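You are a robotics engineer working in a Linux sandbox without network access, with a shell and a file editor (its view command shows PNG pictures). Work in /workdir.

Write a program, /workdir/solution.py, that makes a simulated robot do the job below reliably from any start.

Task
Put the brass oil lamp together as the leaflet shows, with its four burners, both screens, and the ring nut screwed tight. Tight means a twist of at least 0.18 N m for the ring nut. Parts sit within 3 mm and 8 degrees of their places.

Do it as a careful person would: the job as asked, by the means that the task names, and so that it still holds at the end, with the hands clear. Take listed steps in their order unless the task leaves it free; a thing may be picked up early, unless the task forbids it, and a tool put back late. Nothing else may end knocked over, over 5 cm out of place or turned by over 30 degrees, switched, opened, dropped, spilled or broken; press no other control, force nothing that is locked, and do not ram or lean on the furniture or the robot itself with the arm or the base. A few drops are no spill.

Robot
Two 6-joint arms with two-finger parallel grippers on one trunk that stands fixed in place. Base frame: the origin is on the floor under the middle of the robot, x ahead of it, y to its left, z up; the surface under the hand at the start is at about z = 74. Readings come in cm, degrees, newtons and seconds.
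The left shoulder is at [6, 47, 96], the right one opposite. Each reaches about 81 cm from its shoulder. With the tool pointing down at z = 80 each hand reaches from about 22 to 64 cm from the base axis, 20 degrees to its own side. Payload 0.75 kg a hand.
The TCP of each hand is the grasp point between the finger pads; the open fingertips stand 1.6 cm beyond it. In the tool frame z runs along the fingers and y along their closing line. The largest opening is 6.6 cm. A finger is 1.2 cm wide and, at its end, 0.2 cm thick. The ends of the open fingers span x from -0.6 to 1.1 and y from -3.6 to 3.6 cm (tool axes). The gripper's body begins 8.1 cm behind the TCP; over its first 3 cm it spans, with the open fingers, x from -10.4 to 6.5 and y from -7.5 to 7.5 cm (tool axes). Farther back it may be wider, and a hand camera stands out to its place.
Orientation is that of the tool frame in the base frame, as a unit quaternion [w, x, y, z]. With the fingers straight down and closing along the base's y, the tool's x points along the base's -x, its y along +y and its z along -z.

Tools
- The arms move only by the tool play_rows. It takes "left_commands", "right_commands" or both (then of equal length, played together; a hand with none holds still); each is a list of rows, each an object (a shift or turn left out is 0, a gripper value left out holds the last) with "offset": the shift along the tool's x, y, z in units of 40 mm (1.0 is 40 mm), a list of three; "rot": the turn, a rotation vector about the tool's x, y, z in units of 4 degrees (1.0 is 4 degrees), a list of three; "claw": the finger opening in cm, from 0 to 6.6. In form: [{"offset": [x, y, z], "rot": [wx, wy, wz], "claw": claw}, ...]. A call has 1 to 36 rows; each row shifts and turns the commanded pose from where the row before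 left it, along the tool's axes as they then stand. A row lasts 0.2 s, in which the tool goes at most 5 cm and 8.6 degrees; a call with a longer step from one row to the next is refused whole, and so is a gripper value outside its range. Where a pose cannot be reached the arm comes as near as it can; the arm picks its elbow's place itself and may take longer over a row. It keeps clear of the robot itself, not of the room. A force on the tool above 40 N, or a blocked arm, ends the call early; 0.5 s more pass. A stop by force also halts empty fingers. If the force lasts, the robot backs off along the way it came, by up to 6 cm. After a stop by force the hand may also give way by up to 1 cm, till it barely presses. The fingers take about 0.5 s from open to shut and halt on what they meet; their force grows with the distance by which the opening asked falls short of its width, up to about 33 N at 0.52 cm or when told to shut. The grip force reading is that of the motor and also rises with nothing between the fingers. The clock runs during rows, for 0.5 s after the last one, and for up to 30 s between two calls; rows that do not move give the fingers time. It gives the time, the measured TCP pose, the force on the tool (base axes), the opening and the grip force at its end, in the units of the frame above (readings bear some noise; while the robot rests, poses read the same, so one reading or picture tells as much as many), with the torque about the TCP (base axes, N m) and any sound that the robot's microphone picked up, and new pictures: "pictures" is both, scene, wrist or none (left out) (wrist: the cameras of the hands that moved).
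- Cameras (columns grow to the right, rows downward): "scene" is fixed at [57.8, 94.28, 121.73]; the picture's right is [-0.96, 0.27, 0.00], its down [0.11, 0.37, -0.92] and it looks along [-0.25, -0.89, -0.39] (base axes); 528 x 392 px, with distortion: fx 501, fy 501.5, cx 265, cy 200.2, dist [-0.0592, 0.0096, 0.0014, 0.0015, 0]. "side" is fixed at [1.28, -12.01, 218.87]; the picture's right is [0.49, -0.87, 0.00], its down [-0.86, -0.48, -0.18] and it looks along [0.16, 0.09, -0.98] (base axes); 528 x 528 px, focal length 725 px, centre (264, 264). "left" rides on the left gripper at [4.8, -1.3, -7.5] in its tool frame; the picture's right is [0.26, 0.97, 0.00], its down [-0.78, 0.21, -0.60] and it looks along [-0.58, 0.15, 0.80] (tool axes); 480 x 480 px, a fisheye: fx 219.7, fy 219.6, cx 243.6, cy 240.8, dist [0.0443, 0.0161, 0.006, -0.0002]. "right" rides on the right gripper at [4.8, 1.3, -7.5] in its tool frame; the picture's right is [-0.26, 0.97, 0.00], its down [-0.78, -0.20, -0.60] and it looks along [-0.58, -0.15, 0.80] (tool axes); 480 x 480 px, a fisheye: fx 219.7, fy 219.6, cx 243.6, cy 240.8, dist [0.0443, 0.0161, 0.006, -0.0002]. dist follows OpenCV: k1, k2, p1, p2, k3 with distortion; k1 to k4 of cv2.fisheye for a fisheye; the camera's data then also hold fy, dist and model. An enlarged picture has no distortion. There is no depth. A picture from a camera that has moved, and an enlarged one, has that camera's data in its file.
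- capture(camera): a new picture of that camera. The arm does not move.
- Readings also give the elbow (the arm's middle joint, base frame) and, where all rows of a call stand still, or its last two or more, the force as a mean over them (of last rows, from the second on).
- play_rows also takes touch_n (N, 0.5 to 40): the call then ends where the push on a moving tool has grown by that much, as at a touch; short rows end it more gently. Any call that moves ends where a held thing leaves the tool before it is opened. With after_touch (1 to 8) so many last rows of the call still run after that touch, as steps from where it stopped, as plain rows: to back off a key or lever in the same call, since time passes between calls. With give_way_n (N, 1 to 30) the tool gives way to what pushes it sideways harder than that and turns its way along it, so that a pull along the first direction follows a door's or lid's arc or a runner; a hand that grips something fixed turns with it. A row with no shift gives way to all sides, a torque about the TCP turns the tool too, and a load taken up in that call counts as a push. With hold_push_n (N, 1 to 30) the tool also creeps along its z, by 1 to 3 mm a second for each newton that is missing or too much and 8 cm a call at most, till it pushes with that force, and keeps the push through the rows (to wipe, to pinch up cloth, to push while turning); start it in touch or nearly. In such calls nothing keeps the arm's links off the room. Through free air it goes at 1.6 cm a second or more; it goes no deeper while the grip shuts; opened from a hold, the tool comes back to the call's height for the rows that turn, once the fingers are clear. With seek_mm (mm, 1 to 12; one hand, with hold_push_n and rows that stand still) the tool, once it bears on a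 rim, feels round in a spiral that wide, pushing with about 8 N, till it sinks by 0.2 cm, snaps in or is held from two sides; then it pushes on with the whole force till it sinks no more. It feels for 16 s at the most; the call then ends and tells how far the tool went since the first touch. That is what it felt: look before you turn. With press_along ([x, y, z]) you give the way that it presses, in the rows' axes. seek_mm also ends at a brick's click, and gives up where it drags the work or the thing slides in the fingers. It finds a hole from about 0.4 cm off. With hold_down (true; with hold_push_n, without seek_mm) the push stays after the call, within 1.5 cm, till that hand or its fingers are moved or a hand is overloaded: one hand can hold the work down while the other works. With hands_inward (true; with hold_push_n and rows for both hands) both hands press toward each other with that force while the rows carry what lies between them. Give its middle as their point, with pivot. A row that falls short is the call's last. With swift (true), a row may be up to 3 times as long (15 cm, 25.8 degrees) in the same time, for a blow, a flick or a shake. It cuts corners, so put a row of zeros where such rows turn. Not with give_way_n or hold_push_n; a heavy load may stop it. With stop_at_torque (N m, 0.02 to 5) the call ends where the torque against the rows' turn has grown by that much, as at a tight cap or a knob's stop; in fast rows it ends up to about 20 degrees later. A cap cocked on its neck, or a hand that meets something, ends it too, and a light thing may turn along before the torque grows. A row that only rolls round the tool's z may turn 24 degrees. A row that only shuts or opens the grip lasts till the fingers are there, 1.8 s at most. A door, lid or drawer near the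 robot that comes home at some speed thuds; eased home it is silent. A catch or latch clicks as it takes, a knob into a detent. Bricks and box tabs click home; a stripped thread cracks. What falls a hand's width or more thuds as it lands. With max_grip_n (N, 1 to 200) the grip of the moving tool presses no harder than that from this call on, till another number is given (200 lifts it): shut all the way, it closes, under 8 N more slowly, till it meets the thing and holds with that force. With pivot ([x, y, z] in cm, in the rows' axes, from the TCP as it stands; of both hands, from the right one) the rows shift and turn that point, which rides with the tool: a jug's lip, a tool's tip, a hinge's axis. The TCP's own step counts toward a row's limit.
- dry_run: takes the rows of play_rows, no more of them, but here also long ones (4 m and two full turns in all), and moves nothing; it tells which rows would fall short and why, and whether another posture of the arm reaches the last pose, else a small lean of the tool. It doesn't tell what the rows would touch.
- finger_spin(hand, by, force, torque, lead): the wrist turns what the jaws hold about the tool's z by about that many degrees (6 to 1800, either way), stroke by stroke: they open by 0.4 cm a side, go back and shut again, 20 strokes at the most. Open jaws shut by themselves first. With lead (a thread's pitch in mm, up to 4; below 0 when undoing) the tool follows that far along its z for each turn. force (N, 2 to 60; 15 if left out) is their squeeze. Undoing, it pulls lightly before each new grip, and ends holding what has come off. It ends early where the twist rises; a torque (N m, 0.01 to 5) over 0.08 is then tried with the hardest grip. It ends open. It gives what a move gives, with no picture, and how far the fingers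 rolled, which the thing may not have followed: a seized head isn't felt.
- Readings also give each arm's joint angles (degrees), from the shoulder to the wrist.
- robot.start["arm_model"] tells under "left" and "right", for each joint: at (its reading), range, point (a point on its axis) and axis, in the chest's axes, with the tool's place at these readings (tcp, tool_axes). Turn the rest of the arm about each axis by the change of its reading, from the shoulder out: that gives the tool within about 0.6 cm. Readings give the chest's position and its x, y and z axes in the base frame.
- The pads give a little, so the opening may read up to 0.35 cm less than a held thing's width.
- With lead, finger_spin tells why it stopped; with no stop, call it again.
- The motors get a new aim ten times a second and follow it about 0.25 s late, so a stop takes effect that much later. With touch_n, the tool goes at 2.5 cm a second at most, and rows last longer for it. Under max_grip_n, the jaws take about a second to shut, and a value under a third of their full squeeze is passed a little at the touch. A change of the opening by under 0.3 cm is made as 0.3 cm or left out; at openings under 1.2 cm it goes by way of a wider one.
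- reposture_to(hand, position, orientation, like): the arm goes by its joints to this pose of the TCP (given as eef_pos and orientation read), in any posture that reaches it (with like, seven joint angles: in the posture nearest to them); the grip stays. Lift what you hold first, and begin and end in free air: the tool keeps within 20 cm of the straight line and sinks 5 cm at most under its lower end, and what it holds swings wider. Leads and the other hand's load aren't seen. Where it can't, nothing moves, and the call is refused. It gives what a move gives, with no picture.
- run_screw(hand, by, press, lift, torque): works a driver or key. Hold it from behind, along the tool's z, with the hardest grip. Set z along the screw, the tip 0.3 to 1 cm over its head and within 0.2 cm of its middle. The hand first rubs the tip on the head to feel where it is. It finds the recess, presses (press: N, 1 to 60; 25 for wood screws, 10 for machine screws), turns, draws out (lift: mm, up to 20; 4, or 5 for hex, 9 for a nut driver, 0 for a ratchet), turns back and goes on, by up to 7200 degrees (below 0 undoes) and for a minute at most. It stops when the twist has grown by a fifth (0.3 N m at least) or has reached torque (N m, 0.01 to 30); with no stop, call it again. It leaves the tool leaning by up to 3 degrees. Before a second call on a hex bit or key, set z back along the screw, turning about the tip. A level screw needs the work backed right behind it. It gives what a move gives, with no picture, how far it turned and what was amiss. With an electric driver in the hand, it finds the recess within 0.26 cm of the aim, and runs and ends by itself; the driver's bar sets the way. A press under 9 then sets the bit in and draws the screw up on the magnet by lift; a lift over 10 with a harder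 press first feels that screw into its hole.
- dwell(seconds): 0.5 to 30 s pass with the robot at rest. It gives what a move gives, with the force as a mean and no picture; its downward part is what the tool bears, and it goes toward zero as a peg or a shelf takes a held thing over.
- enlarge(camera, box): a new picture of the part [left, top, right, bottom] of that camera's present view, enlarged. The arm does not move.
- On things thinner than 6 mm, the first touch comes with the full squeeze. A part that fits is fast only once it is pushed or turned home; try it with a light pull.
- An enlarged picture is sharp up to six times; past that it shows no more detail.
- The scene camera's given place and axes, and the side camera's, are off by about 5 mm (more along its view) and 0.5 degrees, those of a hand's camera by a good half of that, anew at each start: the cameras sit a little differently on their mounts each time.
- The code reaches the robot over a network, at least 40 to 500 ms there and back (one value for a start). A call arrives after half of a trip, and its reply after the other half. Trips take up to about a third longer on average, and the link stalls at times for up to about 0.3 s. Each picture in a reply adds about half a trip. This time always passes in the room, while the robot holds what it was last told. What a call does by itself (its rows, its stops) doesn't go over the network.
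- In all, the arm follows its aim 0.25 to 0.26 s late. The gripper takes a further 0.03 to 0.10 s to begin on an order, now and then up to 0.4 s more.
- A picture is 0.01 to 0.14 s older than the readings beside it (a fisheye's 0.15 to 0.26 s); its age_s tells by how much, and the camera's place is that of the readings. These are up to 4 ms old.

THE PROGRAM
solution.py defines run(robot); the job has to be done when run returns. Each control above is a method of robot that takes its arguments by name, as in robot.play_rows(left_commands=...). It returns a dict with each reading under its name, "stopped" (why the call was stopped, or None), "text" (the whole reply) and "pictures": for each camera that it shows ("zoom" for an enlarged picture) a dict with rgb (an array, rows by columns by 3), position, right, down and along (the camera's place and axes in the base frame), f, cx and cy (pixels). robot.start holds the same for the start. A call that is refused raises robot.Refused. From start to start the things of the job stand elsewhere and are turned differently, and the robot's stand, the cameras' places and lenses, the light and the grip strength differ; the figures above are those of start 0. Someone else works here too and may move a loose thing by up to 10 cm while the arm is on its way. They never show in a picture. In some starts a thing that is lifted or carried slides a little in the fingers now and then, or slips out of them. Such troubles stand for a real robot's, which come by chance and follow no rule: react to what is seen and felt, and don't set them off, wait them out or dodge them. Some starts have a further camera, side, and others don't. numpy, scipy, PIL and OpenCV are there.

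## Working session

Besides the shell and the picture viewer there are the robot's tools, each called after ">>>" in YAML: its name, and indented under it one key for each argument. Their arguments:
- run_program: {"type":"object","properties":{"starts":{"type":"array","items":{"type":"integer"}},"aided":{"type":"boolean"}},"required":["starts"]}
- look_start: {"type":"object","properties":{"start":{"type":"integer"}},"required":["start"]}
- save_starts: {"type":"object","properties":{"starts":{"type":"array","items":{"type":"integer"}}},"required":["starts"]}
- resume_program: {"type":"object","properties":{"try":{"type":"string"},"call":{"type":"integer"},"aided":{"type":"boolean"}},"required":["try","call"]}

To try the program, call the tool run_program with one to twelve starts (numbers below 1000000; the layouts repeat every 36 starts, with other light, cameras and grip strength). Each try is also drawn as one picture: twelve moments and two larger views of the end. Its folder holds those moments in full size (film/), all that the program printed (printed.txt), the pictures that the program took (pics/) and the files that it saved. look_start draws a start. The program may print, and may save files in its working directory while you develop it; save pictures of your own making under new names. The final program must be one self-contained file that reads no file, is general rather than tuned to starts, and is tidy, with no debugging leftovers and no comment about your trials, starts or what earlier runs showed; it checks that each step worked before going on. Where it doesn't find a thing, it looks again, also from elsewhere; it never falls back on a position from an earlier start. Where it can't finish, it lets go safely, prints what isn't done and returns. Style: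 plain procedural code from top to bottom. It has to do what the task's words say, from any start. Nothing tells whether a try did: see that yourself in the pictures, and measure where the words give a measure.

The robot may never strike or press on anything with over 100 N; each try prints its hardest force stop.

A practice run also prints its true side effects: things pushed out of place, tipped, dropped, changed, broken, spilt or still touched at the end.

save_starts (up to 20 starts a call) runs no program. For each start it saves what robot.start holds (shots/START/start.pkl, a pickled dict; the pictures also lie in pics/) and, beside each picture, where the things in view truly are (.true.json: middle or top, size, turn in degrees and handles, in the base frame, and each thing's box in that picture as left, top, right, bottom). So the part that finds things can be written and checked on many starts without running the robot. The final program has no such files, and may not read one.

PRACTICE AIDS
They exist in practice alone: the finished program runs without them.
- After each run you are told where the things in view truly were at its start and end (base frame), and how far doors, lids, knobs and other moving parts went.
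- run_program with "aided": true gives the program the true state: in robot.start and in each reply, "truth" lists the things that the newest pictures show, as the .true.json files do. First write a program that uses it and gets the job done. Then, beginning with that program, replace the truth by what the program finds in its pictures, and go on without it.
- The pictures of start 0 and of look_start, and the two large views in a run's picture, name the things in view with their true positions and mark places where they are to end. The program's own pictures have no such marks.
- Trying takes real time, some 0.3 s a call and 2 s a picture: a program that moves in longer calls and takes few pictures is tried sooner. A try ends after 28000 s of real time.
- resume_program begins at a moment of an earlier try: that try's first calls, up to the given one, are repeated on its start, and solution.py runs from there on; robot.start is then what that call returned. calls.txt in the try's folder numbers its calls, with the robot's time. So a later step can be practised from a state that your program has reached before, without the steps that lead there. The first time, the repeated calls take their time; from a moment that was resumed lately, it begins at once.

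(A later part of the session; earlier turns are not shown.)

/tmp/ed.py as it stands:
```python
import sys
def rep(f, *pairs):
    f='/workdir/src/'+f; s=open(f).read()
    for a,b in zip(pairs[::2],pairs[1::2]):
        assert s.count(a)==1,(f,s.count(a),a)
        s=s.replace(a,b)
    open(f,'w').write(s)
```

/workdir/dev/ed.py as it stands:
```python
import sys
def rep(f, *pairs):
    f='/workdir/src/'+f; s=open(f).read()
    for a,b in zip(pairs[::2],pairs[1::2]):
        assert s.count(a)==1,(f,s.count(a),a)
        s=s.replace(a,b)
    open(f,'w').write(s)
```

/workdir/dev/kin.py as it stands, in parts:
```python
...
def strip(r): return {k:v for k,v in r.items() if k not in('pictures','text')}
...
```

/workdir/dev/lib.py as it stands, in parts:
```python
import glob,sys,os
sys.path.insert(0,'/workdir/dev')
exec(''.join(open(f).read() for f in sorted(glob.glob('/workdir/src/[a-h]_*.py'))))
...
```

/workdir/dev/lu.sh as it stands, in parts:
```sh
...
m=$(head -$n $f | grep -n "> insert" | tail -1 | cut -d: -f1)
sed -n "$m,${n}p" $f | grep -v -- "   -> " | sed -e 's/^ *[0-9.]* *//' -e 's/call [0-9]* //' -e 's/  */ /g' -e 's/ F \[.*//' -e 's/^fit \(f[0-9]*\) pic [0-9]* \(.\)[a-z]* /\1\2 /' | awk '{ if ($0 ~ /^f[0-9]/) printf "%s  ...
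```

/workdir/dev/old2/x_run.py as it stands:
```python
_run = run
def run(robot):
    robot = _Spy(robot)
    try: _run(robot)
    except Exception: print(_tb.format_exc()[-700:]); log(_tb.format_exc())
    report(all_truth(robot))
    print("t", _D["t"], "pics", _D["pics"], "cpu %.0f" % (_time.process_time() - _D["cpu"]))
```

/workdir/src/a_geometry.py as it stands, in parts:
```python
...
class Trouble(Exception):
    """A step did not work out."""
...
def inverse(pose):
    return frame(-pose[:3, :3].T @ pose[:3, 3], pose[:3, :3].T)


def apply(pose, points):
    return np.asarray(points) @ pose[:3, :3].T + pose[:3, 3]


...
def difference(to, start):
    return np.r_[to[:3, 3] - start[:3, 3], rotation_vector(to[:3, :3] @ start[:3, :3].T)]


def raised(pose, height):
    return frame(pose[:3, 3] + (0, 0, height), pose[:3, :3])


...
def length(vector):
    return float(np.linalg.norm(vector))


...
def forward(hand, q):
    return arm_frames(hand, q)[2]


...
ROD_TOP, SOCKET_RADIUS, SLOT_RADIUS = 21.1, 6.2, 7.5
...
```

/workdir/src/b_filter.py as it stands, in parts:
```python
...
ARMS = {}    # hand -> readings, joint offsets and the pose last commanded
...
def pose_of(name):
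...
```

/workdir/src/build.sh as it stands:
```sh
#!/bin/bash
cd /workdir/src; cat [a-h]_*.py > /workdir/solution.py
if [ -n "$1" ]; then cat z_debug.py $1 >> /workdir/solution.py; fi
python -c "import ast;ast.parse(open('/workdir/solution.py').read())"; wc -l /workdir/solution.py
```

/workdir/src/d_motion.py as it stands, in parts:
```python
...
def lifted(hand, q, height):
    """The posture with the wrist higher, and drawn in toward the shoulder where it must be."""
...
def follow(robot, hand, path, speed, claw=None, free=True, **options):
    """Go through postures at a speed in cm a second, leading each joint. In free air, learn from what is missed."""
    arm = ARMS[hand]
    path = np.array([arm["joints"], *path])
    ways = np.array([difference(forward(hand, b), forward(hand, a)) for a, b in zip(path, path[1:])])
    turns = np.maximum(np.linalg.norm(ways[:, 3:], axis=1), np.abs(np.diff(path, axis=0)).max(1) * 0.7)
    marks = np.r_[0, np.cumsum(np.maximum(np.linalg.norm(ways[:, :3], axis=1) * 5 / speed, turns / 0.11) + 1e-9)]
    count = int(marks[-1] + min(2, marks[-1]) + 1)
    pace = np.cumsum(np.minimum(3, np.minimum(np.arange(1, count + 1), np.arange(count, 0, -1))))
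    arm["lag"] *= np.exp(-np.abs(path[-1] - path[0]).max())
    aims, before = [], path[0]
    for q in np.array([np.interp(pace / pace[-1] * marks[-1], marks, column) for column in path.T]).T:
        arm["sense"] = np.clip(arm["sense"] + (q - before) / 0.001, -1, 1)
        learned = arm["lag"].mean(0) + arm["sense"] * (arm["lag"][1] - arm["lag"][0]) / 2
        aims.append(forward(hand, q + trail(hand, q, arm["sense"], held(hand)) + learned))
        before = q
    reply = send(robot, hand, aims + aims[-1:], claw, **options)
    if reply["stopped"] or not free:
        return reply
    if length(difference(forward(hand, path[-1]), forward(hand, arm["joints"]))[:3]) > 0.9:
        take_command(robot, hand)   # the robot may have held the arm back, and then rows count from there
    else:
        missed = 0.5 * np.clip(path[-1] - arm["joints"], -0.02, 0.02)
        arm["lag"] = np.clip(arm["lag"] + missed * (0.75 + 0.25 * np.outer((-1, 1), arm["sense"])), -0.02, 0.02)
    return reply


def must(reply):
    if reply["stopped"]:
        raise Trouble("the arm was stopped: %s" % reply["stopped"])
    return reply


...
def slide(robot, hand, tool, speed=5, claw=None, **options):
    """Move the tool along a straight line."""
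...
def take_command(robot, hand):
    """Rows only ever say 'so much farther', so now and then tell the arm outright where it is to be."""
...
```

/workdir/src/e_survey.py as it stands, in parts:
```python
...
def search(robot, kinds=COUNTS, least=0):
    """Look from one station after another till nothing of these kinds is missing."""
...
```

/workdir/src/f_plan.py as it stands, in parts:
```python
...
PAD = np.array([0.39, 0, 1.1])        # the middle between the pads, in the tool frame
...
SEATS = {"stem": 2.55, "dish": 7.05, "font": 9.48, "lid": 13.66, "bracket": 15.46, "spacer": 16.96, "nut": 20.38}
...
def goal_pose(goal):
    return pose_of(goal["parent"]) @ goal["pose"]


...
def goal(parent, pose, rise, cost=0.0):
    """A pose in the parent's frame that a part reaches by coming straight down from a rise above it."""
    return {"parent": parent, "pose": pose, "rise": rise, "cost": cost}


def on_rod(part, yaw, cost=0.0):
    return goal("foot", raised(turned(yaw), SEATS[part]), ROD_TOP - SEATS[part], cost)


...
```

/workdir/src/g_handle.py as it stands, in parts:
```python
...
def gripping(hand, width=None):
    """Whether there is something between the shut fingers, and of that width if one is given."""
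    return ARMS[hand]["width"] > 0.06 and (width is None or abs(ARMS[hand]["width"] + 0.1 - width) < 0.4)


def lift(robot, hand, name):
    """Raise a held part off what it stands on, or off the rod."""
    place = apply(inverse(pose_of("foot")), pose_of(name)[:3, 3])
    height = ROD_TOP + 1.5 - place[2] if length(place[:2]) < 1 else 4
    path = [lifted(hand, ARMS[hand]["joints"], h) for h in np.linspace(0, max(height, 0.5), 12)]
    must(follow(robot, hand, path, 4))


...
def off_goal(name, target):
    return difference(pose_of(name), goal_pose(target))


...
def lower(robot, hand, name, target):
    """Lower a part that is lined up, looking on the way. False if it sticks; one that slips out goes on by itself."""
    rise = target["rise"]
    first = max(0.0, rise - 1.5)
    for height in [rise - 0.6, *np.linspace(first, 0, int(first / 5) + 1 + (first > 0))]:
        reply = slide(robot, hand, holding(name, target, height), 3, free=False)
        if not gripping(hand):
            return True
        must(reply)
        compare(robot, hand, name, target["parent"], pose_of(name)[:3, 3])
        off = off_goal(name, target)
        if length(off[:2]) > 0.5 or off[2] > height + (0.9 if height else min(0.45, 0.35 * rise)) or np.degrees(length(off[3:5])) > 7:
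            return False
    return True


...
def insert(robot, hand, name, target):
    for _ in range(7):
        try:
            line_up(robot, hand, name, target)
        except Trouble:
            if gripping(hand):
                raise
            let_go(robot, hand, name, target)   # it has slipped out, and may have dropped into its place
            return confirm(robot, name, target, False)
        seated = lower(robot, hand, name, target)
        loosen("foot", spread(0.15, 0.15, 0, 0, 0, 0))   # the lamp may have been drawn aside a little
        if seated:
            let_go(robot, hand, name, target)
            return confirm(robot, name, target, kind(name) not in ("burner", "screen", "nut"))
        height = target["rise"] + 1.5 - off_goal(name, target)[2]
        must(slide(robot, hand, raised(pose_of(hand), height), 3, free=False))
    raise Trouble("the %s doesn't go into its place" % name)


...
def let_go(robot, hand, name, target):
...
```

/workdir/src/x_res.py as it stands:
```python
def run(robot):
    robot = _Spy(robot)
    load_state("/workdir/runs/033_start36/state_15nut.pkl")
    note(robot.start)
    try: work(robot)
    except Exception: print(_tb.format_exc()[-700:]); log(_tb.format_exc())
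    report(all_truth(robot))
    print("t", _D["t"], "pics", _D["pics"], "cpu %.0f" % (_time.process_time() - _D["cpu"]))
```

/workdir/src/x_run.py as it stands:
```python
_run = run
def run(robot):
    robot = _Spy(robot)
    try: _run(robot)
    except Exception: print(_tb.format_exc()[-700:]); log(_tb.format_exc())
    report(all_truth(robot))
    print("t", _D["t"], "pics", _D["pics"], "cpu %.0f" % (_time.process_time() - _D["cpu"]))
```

```bash
cd /workdir; grep -n "== \|SOUND\|STOPPED" runs/036_start39/log.txt | cut -c1-150 | tail -22; n=$(grep -n "== work_on bracket" runs/036_start39/log.txt | head -1 | cut -d: -f1); m=$(grep -n "== TROUBLE" runs/036_start39/log.txt | head -1 | cut -d: -f1); echo $n $m
```

```text
1:   0.0 == work_on survey cpu 0
174: 124.7 == work_on foot cpu 44
209: 193.3 == work_on foot cpu 70
234: 240.1 == work_on foot cpu 91
237: 240.1 == work_on stem cpu 96
383: 336.9 == work_on dish cpu 162
597: 427.2 == work_on font cpu 180
765: 508.0 == work_on burner 1 cpu 201
932: 573.3 == work_on burner 1 cpu 216
1037: 623.3 == work_on burner 1 cpu 225
1174: 688.2 == work_on burner 1 cpu 238
1310: 754.8 == work_on lid cpu 252
1467: 817.0 == work_on bracket cpu 261
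1612: 887.8 == work_on bracket cpu 284
1645: 922.7 == TROUBLE the bracket has slipped
1663: 946.3 == work_on bracket cpu 291
1778:1088.8 == TROUBLE not found: bracket
1786:1096.9 == work_on bracket cpu 311
1891:1237.2 == TROUBLE not found: bracket
1467 1645
```

View /workdir/runs/036_start39/film.png

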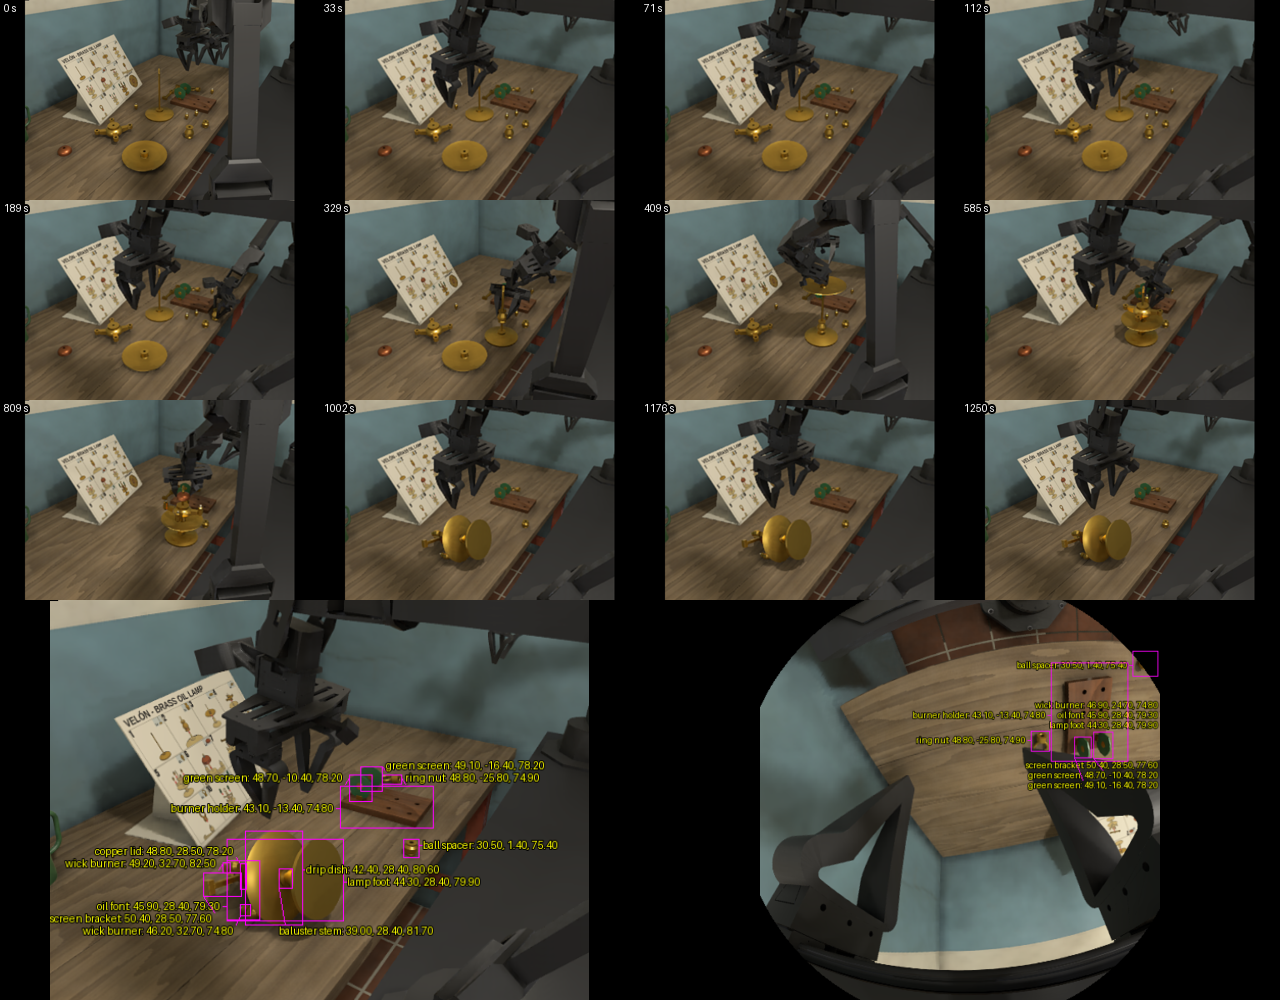

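```bash
cd /workdir; sed -n '1590,1663p' runs/036_start39/log.txt | sed -e 's/call [0-9]* //' -e 's/  */ /g' -e 's/ moved .* true/ true/' | cut -c1-170
```

```text
 882.9 fit f576 pic 336 right bracket: e0.58 f0.74 s0.4 n280
 882.9 -> bracket at [35.61 12.27 89.59] true [35.4, 12.4, 90.3] yaw 73.0 tilt 1 err [ 0.21 -0.13 0.04]
 882.9 fit f577 pic 335 left lid: e0.82 f1.00 s0.5 n114
 882.9 -> lid at [35.59 12.28 87.73] true [35.4, 12.4, 88.6] yaw -122.0 tilt 0 err [ 0.19 -0.12 0.03]
 882.9 fit f578 pic 336 right lid: e0.69 f0.83 s1.0 n158
 882.9 -> lid at [35.59 12.28 87.73] true [35.4, 12.4, 88.6] yaw -122.0 tilt 0 err [ 0.19 -0.12 0.03]
 882.9 fit f579 pic 335 left foot: e0.85 f1.00 s0.2 n85
 882.9 -> foot at [35.57 12.24 74.01] true [35.4, 12.4, 84.5] yaw 93.0 tilt 0 err [ 0.19 -0.17 0.06]
 882.9 fit f580 pic 336 right foot: e0.80 f0.99 s0.9 n66
 882.9 -> foot at [35.56 12.25 74.01] true [35.4, 12.4, 84.5] yaw 93.0 tilt 0 err [ 0.18 -0.17 0.06]
 882.9 compare bracket 0.032
 882.9 off bracket [0.03 0.04 0.11] [-0.11 -0.1 0.1 ]
 882.9 > let_go right bracket
 885.7 jaws right 3.4 -> 3.34 0.1 [2.9, 5.3, 1.6]
 887.8 move right [34.93 9.83 94.91] az 74 tilt 34 miss [ 0.02 -0. -0. ] 0.1 F [3.8, 7.4, -2.5] w 3.34
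 887.8 > confirm bracket True
 887.8 fit f581 pic 337 left bracket: e0.78 f0.98 s0.7 n236
 887.8 -> bracket at [35.63 12.24 89.5 ] true [35.4, 12.4, 90.2] yaw 73.0 tilt 0 err [ 0.23 -0.15 0.05]
 887.8 fit f582 pic 338 right bracket: e0.72 f0.93 s0.9 n231
 887.8 -> bracket at [35.64 12.25 89.51] true [35.4, 12.4, 90.2] yaw 73.0 tilt 0 err [ 0.24 -0.15 0.05]
 887.8 off bracket [0. 0. 0.04] [-0.29 -0.49 -0.12]
 887.8 STATE 14bracket call 595
 887.8 == work_on bracket cpu 284
 887.8 > move bracket
 887.8 > grasp bracket
 896.6 move right [ 30.04 -42.01 106.01] az 0 tilt 10 miss [ 0.03 -0.02 -0. ] 0.1 F [8.4, 2.7, 3.0] w 6.56
 900.2 move left [35.68 12.37 98.53] az -107 tilt 20 miss [-0.01 0.03 -0.17] 0.5 F [-9.3, 6.3, -2.9] w 4.36
 900.2 > take_command left
 901.1 fit f583 pic 339 left bracket: e0.79 f0.93 s0.5 n229
 901.1 -> bracket at [35.63 12.37 89.51] true [35.4, 12.4, 90.2] yaw 73.0 tilt 0 err [ 0.23 -0.02 0.06]
 903.4 move left [35.64 12.41 96.14] az -107 tilt 20 miss [ 0.01 0.02 -0.04] 0.4 F [1.3, -0.6, 4.6] w 4.36
 905.1 move left [35.61 12.4 94.18] az -108 tilt 20 miss [-0.02 0.01 0. ] 0.2 F [1.3, -1.3, 3.6] w 4.36
 905.1 fit f584 pic 340 left bracket: e0.77 f0.96 s0.7 n280
 905.1 -> bracket at [35.64 12.35 89.51] true [35.4, 12.4, 90.2] yaw 73.0 tilt 0 err [ 0.23 -0.04 0.06]
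 906.9 move left [35.67 12.32 92.66] az -108 tilt 20 miss [ 0.03 -0.05 -0.02] 0.1 F [1.4, -2.0, 4.0] w 4.36
 906.9 fit f585 pic 341 left bracket: e0.75 f0.96 s0.9 n214
 906.9 -> bracket at [35.64 12.35 89.51] true [35.4, 12.4, 90.2] yaw 73.0 tilt 0 err [ 0.23 -0.05 0.06]
 908.6 move left [35.64 12.36 92.08] az -108 tilt 20 miss [ 0. -0. 0.] 0.2 F [2.1, -0.3, 3.8] w 4.36
 909.7 move left [35.61 12.36 91.79] az -108 tilt 20 miss [-0.02 -0. 0.06] 0.2 F [1.4, -1.2, 4.7] w 4.36
 910.8 jaws left 0 -> 2.35 26.2 [0.6, 0.5, 6.6]
 913.9 > take_command left
 914.8 move left [35.48 13.24 95.32] az -119 tilt 17 miss [-0.18 0.91 -3.52] 5.2 F [-2.3, 2.2, -30.8] w 0.7
 914.8 fit f586 pic 342 left bracket: e0.35 f0.62 s1.2 n181 BAD
 914.8 fit f587 pic 342 left bracket: e0.64 f0.94 s4.0 n160
 914.8 fit f588 pic 343 left bracket: e0.39 f0.78 s2.9 n165 BAD
 914.8 fit f589 pic 343 left bracket: e0.65 f0.94 s1.9 n151
 914.8 -> bracket at [35.27 13.26 93.01] true [35.1, 13.4, 91.1] yaw 71.0 tilt 2 err [0.24 0.05 2.63]
 921.8 > take_command left
 922.7 move left [36.24 12.4 96.63] az 154 tilt 4 miss [-0.02 0.31 -3.75] 4.9 F [5.0, -4.9, -19.9] w 0.68
 922.7 fit f590 pic 344 left bracket: e0.18 f0.38 s0.7 n154 BAD
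 922.7 fit f591 pic 344 left bracket: e0.16 f0.34 s1.4 n158 BAD
 922.7 fit f592 pic 345 left bracket: e0.17 f0.38 s0.8 n153 BAD
 922.7 fit f593 pic 345 left bracket: e0.17 f0.33 s1.8 n150 BAD
 922.7 fit f594 pic 345 left bracket: e0.40 f0.54 s5.3 n151 BAD
 922.7 < move TROUBLE the bracket has slipped
 922.7 == TROUBLE the bracket has slipped
 922.7 > free_hand left
 926.0 > take_command left
 926.9 move left [35.99 12.66 96.64] az 145 tilt 7 miss [-0.26 0.26 -2.16] 2.7 F [-10.8, 9.7, -29.0] w 0.68
 926.9 > take_command left
 932.6 > take_command left
 933.5 move left [53.4 26.99 82.49] az -67 tilt 5 miss [ 0.57 -1.46 2.24] 3.7 F [1.9, -6.7, 20.4] w 0.9
 933.5 > set_down left bracket
 936.3 > take_command left
 937.3 move left [54.21 27.58 80.51] az -54 tilt 5 miss [ 1.38 -0.86 2.28] 5.4 F [7.9, -5.3, 13.5] w 0.97
 939.9 > take_command left
 940.9 move left [53.77 27.79 78.23] az -65 tilt 4 miss [ 0.95 -0.65 1.19] 4.4 F [11.2, -5.8, 8.2] w 0.88
 942.9 move left [53.46 27.92 77.01] az -73 tilt 4 miss [ 0.64 -0.53 0.77] 3.1 F [8.7, -5.1, 4.8] w 0.81
 942.9 > let_go left bracket
 944.2 jaws left 3.4 -> 3.41 0.2 [1.5, -0.6, 2.3]
 946.3 move left [53.13 28.41 80.44] az -76 tilt 3 miss [ 0.08 -0.08 0.13] 0.4 F [-1.1, 0.2, -7.0] w 3.41
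 946.3 fit f595 pic 346 left bracket: e0.15 f0.50 s3.8 n271 BAD
 946.3 STATE 15bracket call 628
 946.3 == work_on bracket cpu 291
```

```bash
cd /workdir; for k in 1 2; do n=$(grep -n "== TROUBLE" runs/036_start47/log.txt | sed -n ${k}p | cut -d: -f1); sed -n "$((n-9)),$((n+3))p" runs/036_start47/log.txt | grep -v "   -> " | sed -e 's/call [0-9]* //' -e 's/  */ /g' | cut -c1-150; echo; done; grep "== work_on" runs/036_start47/log.txt | awk '{printf "%s %s %s; ", $1,$4,$5}'; echo; cat runs/03[1-6]*/log.txt | grep " move .* miss" | python -c "
import sys,re,numpy as np
v=[]
for l in sys.stdin:
    m=re.search(r'miss \[([^\]]*)\] (\S+)',l); d=np.array(m[1].split(),float); v.append((np.linalg.norm(d),l))
v.sort(key=lambda x:-x[0]); print(len(v),[sum(x[0]>t for x in v) for t in (.5,.9,1.5,2,3)])
for x in v[:32]: print(re.sub(' +',' ',x[1])[:130].strip())
"
```

```text
1050.4 move right [ 65.21 -16.22 78.04] az 1 tilt 25 miss [-0.05 -0.02 -0.25] 0.3 F [6.7, 3.1, 3.6] w 6.19
1050.4 fit f695 pic 368 right nut: e0.79 f0.91 s0.9 n213
1052.5 move right [ 65.31 -16.11 76.91] az 1 tilt 25 miss [0.03 0.07 0.11] 0.2 F [-3.2, -1.9, 3.1] w 6.19
1052.5 fit f696 pic 369 right nut: e0.78 f0.91 s0.8 n231
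1054.4 move right [ 65.16 -16.09 75.92] az 2 tilt 25 miss [-0.11 0.08 -0.27] 0.4 F [-3.0, -0.3, 1.9] w 6.19
1054.4 < grasp TROUBLE a pose is beyond the right arm
1054.4 < move TROUBLE a pose is beyond the right arm
1054.4 == TROUBLE a pose is beyond the right arm
1054.4 > free_hand left
1055.3 jaws left 6.6 -> 6.55 0.0 [4.2, -1.9, -0.9]
1057.6 move left [ 29.32 41.94 110.17] az -0 tilt 10 miss [ 0.06 -0.04 -0.15] 0.1 F [2.6, 0.1, -4.4] w 6.55

1077.4 move right [ 65.2 -16.2 78.25] az 1 tilt 25 miss [-0.06 0.01 -0.02] 0.2 F [4.9, 2.6, 2.3] w 6.19
1077.4 fit f698 pic 371 right nut: e0.79 f0.91 s0.5 n212
1079.5 move right [ 65.43 -16.13 77.27] az 2 tilt 25 miss [0.15 0.06 0.5 ] 0.7 F [-0.5, 0.6, 2.7] w 6.19
1079.5 fit f699 pic 372 right nut: e0.78 f0.91 s0.6 n218
1081.6 move right [ 65.48 -16.2 76.5 ] az 2 tilt 26 miss [ 0.2 -0.02 0.33] 0.9 F [-11.2, -6.5, 2.2] w 6.19
1081.6 < grasp TROUBLE a pose is beyond the right arm
1081.6 < move TROUBLE a pose is beyond the right arm
1081.6 == TROUBLE a pose is beyond the right arm
1081.6 > free_hand left
1082.6 jaws left 6.6 -> 6.55 0.1 [-1.9, -0.5, 1.5]
1084.8 move left [ 29.33 42.06 109.83] az -1 tilt 10 miss [ 0. 0.04 -0.01] 0.2 F [2.5, 0.8, -5.1] w 6.55

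0.0 survey cpu; 97.5 foot cpu; 154.1 foot cpu; 201.8 foot cpu; 244.2 foot cpu; 244.2 stem cpu; 340.5 dish cpu; 448.5 font cpu; 538.1 burner 1; 593.5 burner 1; 674.9 burner 1; 734.0 burner 3; 807.7 lid cpu; 878.1 bracket cpu; 962.9 spacer cpu; 1028.3 nut cpu; 1061.2 nut cpu; 1088.4 nut cpu; 1155.5 tightening cpu; 1382.3 screen 1; 1489.9 screen 2; 1566.8 inspection cpu; 
11704 [np.int64(220), np.int64(76), np.int64(19), np.int64(10), np.int64(5)]
1594.5 move right call 988 [44.69 1.71 79.39] az 89 tilt 22 miss [ 14.68 43.71 -26.61] 82.6 F [-6.0, -7.9, 0.7] w 6.55
1041.3 move left call 636 [59.58 41.75 85.6 ] az 1 tilt 20 miss [ 26.04 34.11 -14.77] 59.7 F [1.0, -0.6, -0.2] w 0.0
437.3 move left call 257 [ 43.61 11.71 103.98] az -39 tilt 21 miss [9.13 5.2 0.62] 5.9 F [1.4, -0.7, 0.0] w 0.0
922.7 move left call 613 [36.24 12.4 96.63] az 154 tilt 4 miss [-0.02 0.31 -3.75] 4.9 F [5.0, -4.9, -19.9] w 0.68
914.8 move left call 609 [35.48 13.24 95.32] az -119 tilt 17 miss [-0.18 0.91 -3.52] 5.2 F [-2.3, 2.2, -30.8] w 0.7
937.3 move left call 622 [54.21 27.58 80.51] az -54 tilt 5 miss [ 1.38 -0.86 2.28] 5.4 F [7.9, -5.3, 13.5] w 0.97
933.5 move left call 620 [53.4 26.99 82.49] az -67 tilt 5 miss [ 0.57 -1.46 2.24] 3.7 F [1.9, -6.7, 20.4] w 0.9
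1602.1 move right call 993 [45.17 0.54 85.42] az 84 tilt 24 miss [0.43 0.24 2.17] 2.6 F [11.3, 13.8, -4.1] w 6.55
926.9 move left call 617 [35.99 12.66 96.64] az 145 tilt 7 miss [-0.26 0.26 -2.16] 2.7 F [-10.8, 9.7, -29.0] w 0.68
235.9 move right call 138 [35.04 12.1 81.76] az 28 tilt 50 miss [ 1.82 -1.12 0.14] 2.1 F [1.5, -18.0, 5.0] w 0.7
697.9 move left call 452 [60.75 25.32 85.73] az -15 tilt 28 miss [ 0.61 -0.16 1.67] 2.0 F [13.3, -4.2, -4.1] w 3.0
2.9 move left call 2 [ 32.2 7.72 107.69] az -51 tilt 2 miss [-0.13 -0.3 1.69] 2.4 F [10.4, -14.5, 5.4] w 6.6
206.4 move right call 104 [34.66 8.29 81.63] az -2 tilt 56 miss [ 1.54 -0.71 0.04] 2.2 F [1.0, -24.4, 5.9] w 0.7
632.1 move left call 464 [60.64 25.33 85.77] az -14 tilt 28 miss [ 0.37 -0.06 1.64] 1.8 F [12.4, -4.5, -4.7] w 3.01
940.9 move left call 624 [53.77 27.79 78.23] az -65 tilt 4 miss [ 0.95 -0.65 1.19] 4.4 F [11.2, -5.8, 8.2] w 0.88
184.8 move right call 110 [39.25 7.67 81.61] az 103 tilt 55 miss [ 1.4 -0.72 0.06] 1.7 F [18.4, 10.7, -9.1] w 0.7
262.7 move right call 144 [32.36 6.83 81.61] az -1 tilt 55 miss [ 1.42 -0.66 0.08] 1.2 F [2.9, -21.3, 4.2] w 0.68
107.3 move right call 81 [33.54 4.72 81.43] az 134 tilt 55 miss [ 1.34 -0.77 0.1 ] 1.1 F [-9.3, -20.2, 5.3] w 0.7
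250.4 move right call 131 [31.11 9.61 81.59] az 29 tilt 51 miss [ 1.41 -0.6 -0.02] 1.4 F [8.9, 11.8, -8.2] w 0.7
142.3 move left call 82 [35.42 -6.44 81.37] az -134 tilt 55 miss [1.28 0.6 0.04] 1.0 F [-12.2, 20.8, 5.0] w 0.7
129.6 move right call 85 [37.32 6.49 81.44] az 29 tilt 50 miss [ 1.21 -0.68 -0.01] 1.2 F [10.9, 12.8, -8.8] w 0.68
139.8 move right call 88 [32.14 8.42 81.51] az -1 tilt 55 miss [ 1.23 -0.58 0.04] 1.3 F [9.1, 19.0, -7.9] w 0.7
2.8 move left call 2 [ 33.61 8.91 107.35] az -61 tilt 1 miss [0.06 0.01 1.35] 2.3 F [4.3, -6.6, -0.7] w 6.61
1090.0 move left call 746 [ 33.04 5.18 104.93] az -70 tilt 1 miss [-0.03 0.03 1.35] 1.6 F [-9.4, 13.4, -7.8] w 5.83
154.6 move left call 91 [32.01 -1.98 81.57] az -133 tilt 60 miss [1.25 0.46 0.07] 1.5 F [18.4, -6.9, -5.3] w 0.69
1045.8 move left call 639 [58.51 41.65 90.61] az 2 tilt 22 miss [ 0.32 -0.09 1.29] 1.7 F [15.1, -0.5, -3.5] w 3.01
2.7 move left call 2 [ 32.99 6.9 107.31] az -63 tilt 1 miss [-0.17 0.16 1.31] 1.8 F [8.6, -11.7, 2.2] w 6.61
225.3 move right call 112 [34.34 3.66 81.63] az 28 tilt 50 miss [ 1.22 -0.52 0.06] 1.7 F [10.2, 11.4, -9.0] w 0.7
3.1 move left call 2 [ 32.24 7.75 107.31] az -68 tilt 1 miss [-0.17 0.05 1.31] 2.0 F [7.7, -11.5, 3.0] w 6.59
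2.8 move left call 2 [ 32.31 7.91 107.31] az -49 tilt 1 miss [-0.03 -0. 1.31] 1.8 F [4.7, -9.6, 1.2] w 6.6
180.8 move right call 112 [31.76 3.37 81.65] az 118 tilt 55 miss [ 1.2 -0.5 -0. ] 1.7 F [15.3, 7.0, -7.8] w 0.7
260.1 move right call 144 [30.18 3.29 81.63] az 118 tilt 54 miss [ 1.13 -0.59 0.01] 1.5 F [14.0, 5.6, -7.4] w 0.7
```

```bash
cd /workdir/src; python - <<'E'
import sys; sys.path.insert(0,'/workdir/dev')
from ed import rep
rep('g_handle.py', '''    """Whether there is something between the shut fingers, and of that width if one is given."""
    return ARMS[hand]["width"] > 0.06 and (width is None or abs(ARMS[hand]["width"] + 0.1 - width) < 0.4)
''', '''    """Whether the shut fingers have that width or, if none is given, hold anything but the lamp's rod."""
    if width is not None:
        return ARMS[hand]["width"] > 0.06 and abs(ARMS[hand]["width"] + 0.1 - width) < 0.4
    spot = apply(inverse(pose_of("foot")) @ pose_of(hand), PAD)
    return ARMS[hand]["width"] > (1.1 if length(spot[:2]) < 2 and spot[2] < ROD_TOP + 2 else 0.06)
''', '''    """Raise a held part off what it stands on, or off the rod."""
    place = apply(inverse(pose_of("foot")), pose_of(name)[:3, 3])
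    height = ROD_TOP + 1.5 - place[2] if length(place[:2]) < 1 else 4
    path = [lifted(hand, ARMS[hand]["joints"], h) for h in np.linspace(0, max(height, 0.5), 12)]
    must(follow(robot, hand, path, 4))
''', '''    """Raise a held part off what it stands on. Off the rod it goes bit by bit, lest the fingers slip onto the rod."""
    place, start = apply(inverse(pose_of("foot")), pose_of(name)[:3, 3]), ARMS[hand]["joints"]
    if name not in SEATS or length(place[:2]) > 1 or place[2] > ROD_TOP + 0.5:
        must(follow(robot, hand, [lifted(hand, start, height) for height in np.linspace(0, 4, 12)], 4))
        return
    for height in np.arange(1.5, ROD_TOP + 2.5 - place[2], 1.5):
        reply = follow(robot, hand, [lifted(hand, start, height)], 4, free=False)
        if not gripping(hand):
            let_go(robot, hand, name, goal(None, goal_pose(on_rod(name, 0)), 0))
            raise Trouble("the %s has slipped back down the rod" % name)
        must(reply)
''', '''        height = target["rise"] + 1.5 - off_goal(name, target)[2]
        must(slide(robot, hand, raised(pose_of(hand), height), 3, free=False))
''', '''        lift(robot, hand, name)
''', '''        if length(off[:2]) > 0.5 or off[2] > height + (0.9 if height else min(0.45, 0.35 * rise)) or np.degrees(length(off[3:5])) > 7:
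''', '''        slack = 0.9 if height else min(0.45, 0.35 * rise)
        if length(off[:2]) > 0.5 or off[2] > height + slack or np.degrees(length(off[3:5])) > 7:
''')
rep('d_motion.py', '''    if length(difference(forward(hand, path[-1]), forward(hand, arm["joints"]))[:3]) > 0.9:
        take_command(robot, hand)   # the robot may have held the arm back, and then rows count from there
''', '''    short = length(difference(forward(hand, path[-1]), forward(hand, arm["joints"]))[:3])
    if short > 0.9:
        take_command(robot, hand)   # the robot may have held the arm back, and then rows count from there
        if short > 2.5:
            raise Trouble("the %s arm is held back" % hand)
''')
E
grep -n "STATE 14" ../runs/036_start39/log.txt; sed -i 's#033_start36/state_15nut#036_start39/state_14bracket#' x_res.py; ./build.sh x_res.py
```

```text
1611: 887.8 STATE 14bracket call 595
2135 /workdir/solution.py
```

>>> resume_program:
  try: "036_start39"
  call: 595
  aided: true

```text
start 39: the program ran to its end; ended at 1467 s after 379 calls; force stops 0; side effects: none; picture: runs/037_start39/film.png
truly, at the start (base frame, cm): lamp foot middle [51.1, 3.4, 84.5], turned 95.0 degrees; baluster stem middle [32.9, 10.8, 76.2], turned -15.0 degrees; drip dish middle [40.3, 28.7, 75.2], turned 91.0 degrees; oil font middle [57.5, 24.9, 76.1], turned -175.0 degrees; wick burner middle [39.6, -27.3, 75.6], turned -131.0 degrees; wick burner middle [37.0, -3.9, 75.6], turned 69.0 degrees; wick burner middle [39.3, 0.6, 75.6], turned 55.0 degrees; wick burner middle [62.2, 5.5, 75.6], turned 108.0 degrees; copper lid middle [65.0, 42.0, 74.9], turned -75.0 degrees; screen bracket middle [57.1, -17.1, 74.7], turned 95.0 degrees; ball spacer middle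 [30.5, 1.4, 75.4], turned 170.0 degrees; green screen middle [48.7, -10.4, 78.2], turned -87.0 degrees; green screen middle [49.1, -16.4, 78.2], turned -87.0 degrees; ring nut middle [48.8, -25.8, 74.9], turned 89.0 degrees; burner holder middle [43.1, -13.4, 74.8], turned -87.0 degrees
truly, at the end (base frame, cm): lamp foot middle [35.3, 12.4, 84.5], turned 92.0 degrees; baluster stem middle [35.3, 12.4, 78.8], turned -93.0 degrees; drip dish middle [35.3, 12.4, 82.3], turned 103.0 degrees; oil font middle [35.3, 12.4, 85.6], turned 149.0 degrees; wick burner middle [33.8, 18.5, 87.1], turned -42.0 degrees; wick burner middle [36.7, 6.4, 87.1], turned 97.0 degrees; wick burner middle [29.3, 10.9, 87.1], turned 69.0 degrees; wick burner middle [41.3, 13.9, 87.1], turned 62.0 degrees; copper lid middle [35.4, 12.4, 88.6], turned -123.0 degrees; screen bracket middle [35.4, 12.4, 90.2], turned 148.0 degrees; ball spacer middle [35.3, 12.4, 92.3], turned -146.0 degrees; green screen middle [41.6, 8.5, 93.4], turned -32.0 degrees; green screen middle [28.8, 16.5, 93.4], turned -32.0 degrees; ring nut middle [35.4, 12.5, 96.7], turned 69.0 degrees; burner holder middle [43.2, -13.4, 74.8], turned -86.0 degrees
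the bracket has slipped back down the rod
the lamp is put together
t 1467.3 pics 180 cpu 85
```

```bash
cd /workdir; sed -n '1,75p' runs/037_start39/log.txt | grep -v "fit f\|   -> " | sed -e 's/call [0-9]* //' -e 's/  */ /g' | cut -c1-130 | tail -42
```

```text
 899.8 > take_command left
 903.0 move left [35.62 12.37 96.16] az -108 tilt 20 miss [-0.03 0.03 -0.02] 0.3 F [2.2, -1.4, 4.0] w 4.36
 904.7 move left [35.63 12.32 94.22] az -108 tilt 20 miss [-0.02 -0.03 0.04] 0.2 F [1.8, -1.7, 4.6] w 4.36
 906.9 move left [35.65 12.3 92.62] az -107 tilt 20 miss [-0. -0.05 -0.06] 0.1 F [1.6, -1.3, 4.4] w 4.36
 908.7 move left [35.64 12.36 92.06] az -107 tilt 20 miss [-0.02 0. -0.02] 0.2 F [1.4, -1.0, 5.5] w 4.36
 909.7 move left [35.64 12.34 91.77] az -107 tilt 20 miss [-0.02 -0.01 0.04] 0.3 F [1.2, -1.8, 3.2] w 4.36
 910.8 jaws left 0 -> 2.35 25.9 [0.1, -0.4, 5.7]
 912.5 move left [35.6 12.31 93.32] az -107 tilt 21 miss [-0.06 -0.02 0.07] 0.4 F [-2.2, -0.7, -12.0] w 0.7
 912.5 > let_go left bracket
 913.9 jaws left 3.4 -> 3.41 0.1 [-0.3, -1.4, -6.1]
 916.0 move left [36.08 13.71 97.28] az -107 tilt 20 miss [ 0.01 0.03 -0.02] 0.2 F [-0.2, -0.6, -6.3] w 3.41
 916.0 < move TROUBLE the bracket has slipped back down the rod
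 916.0 == TROUBLE the bracket has slipped back down the rod
 916.0 > free_hand left
 917.1 jaws left 4.41 -> 4.4 0.1 [0.5, -1.1, -5.5]
 919.1 move left [ 36.47 14.99 101.15] az -108 tilt 20 miss [-0.02 -0.05 -0.01] 0.2 F [-0.4, 0.0, -6.5] w 4.4
 919.1 > free_hand right
 920.0 jaws right 6.6 -> 6.56 0.0 [3.4, 1.2, 0.2]
 922.1 move right [ 29.23 -42.22 109.9 ] az 0 tilt 10 miss [ 0.13 -0.01 -0. ] 0.3 F [2.5, 0.6, -5.2] w 6.56
 922.1 STATE 02bracket call 614
 922.1 == work_on bracket cpu 4
 922.1 > move bracket
 922.1 > grasp bracket
 927.7 move right [ 30. -41.96 105.99] az -1 tilt 10 miss [ 0. 0.04 -0.01] 0.2 F [-1.9, 0.0, 5.5] w 6.56
 930.0 move left [35.53 11.86 98.45] az 71 tilt 5 miss [ 0.04 0.08 -0.1 ] 0.2 F [-7.9, 9.5, -4.0] w 4.4
 930.0 > take_command left
 933.3 move left [35.46 11.89 96.05] az 72 tilt 5 miss [-0.06 0.04 0.01] 0.2 F [1.6, -2.7, 4.4] w 4.4
 935.2 move left [35.51 11.85 93.86] az 73 tilt 5 miss [-0.01 -0. -0.18] 0.4 F [0.1, -1.3, 4.4] w 4.4
 937.1 move left [35.63 11.87 92.51] az 71 tilt 5 miss [ 0.12 0.04 -0.03] 0.2 F [1.4, -2.0, 3.8] w 4.4
 938.9 move left [35.54 11.82 91.92] az 71 tilt 5 miss [ 0.03 -0.01 -0.02] 0.2 F [1.7, -1.6, 3.6] w 4.4
 940.0 move left [35.51 11.83 91.62] az 71 tilt 5 miss [-0. -0. 0.03] 0.2 F [1.2, -0.7, 3.7] w 4.4
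 941.0 jaws left 0 -> 2.35 25.8 [2.1, -2.1, 8.1]
 942.7 move left [35.41 11.83 93.02] az 73 tilt 5 miss [-0.05 0.03 -0.08] 0.1 F [1.2, -0.5, -8.5] w 2.35
 944.3 move left [35.45 11.75 94.56] az 76 tilt 5 miss [-0.02 -0.05 -0.04] 0.3 F [-0.4, -0.2, -7.7] w 2.35
 946.1 move left [35.45 11.74 96.01] az 75 tilt 5 miss [-0.02 -0.06 -0.1 ] 0.3 F [0.8, 0.3, -8.1] w 2.35
 948.0 move left [35.47 11.78 97.57] az 76 tilt 5 miss [-0.01 -0.03 -0.05] 0.3 F [-0.1, -0.1, -7.8] w 2.35
 949.6 move left [35.43 11.8 99.12] az 75 tilt 5 miss [-0.05 -0.01 -0. ] 0.3 F [0.8, -0.8, -7.8] w 2.35
 953.8 move left [ 36.1 11.85 100.1 ] az 151 tilt 6 miss [-0.04 -0.07 -0.12] 0.3 F [-10.3, 10.6, -6.6] w 2.35
 953.8 > insert left bracket
 953.8 > watch right False
 959.6 move right [40.5 -1.63 98.94] az 105 tilt 55 miss [0.02 0. 0.02] 0.3 F [-9.1, -8.2, -0.4] w 6.56
 959.6 > check_lamp right
```

```bash
cd /workdir; ls pics | head; ls dev/*.png | head -30; ls runs | head -5; ls runs/001*/pics | head -20; cd src; ./build.sh x_run.py
```

```text
dev/fit_bracket.png
dev/fit_burner.png
dev/fit_dish.png
dev/fit_font.png
dev/fit_foot.png
dev/fit_lid.png
dev/fit_nut.png
dev/fit_spacer.png
dev/fit_stem.png
dev/g.png
dev/g2.png
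dev/lay.png
dev/leaf.png
dev/m_scene.png
dev/m_side.png
003_start4
004_start4
005_start1
006_start1
006_start3
2134 /workdir/solution.pyls: cannot access 'runs/001*/pics': No such file or directory
```

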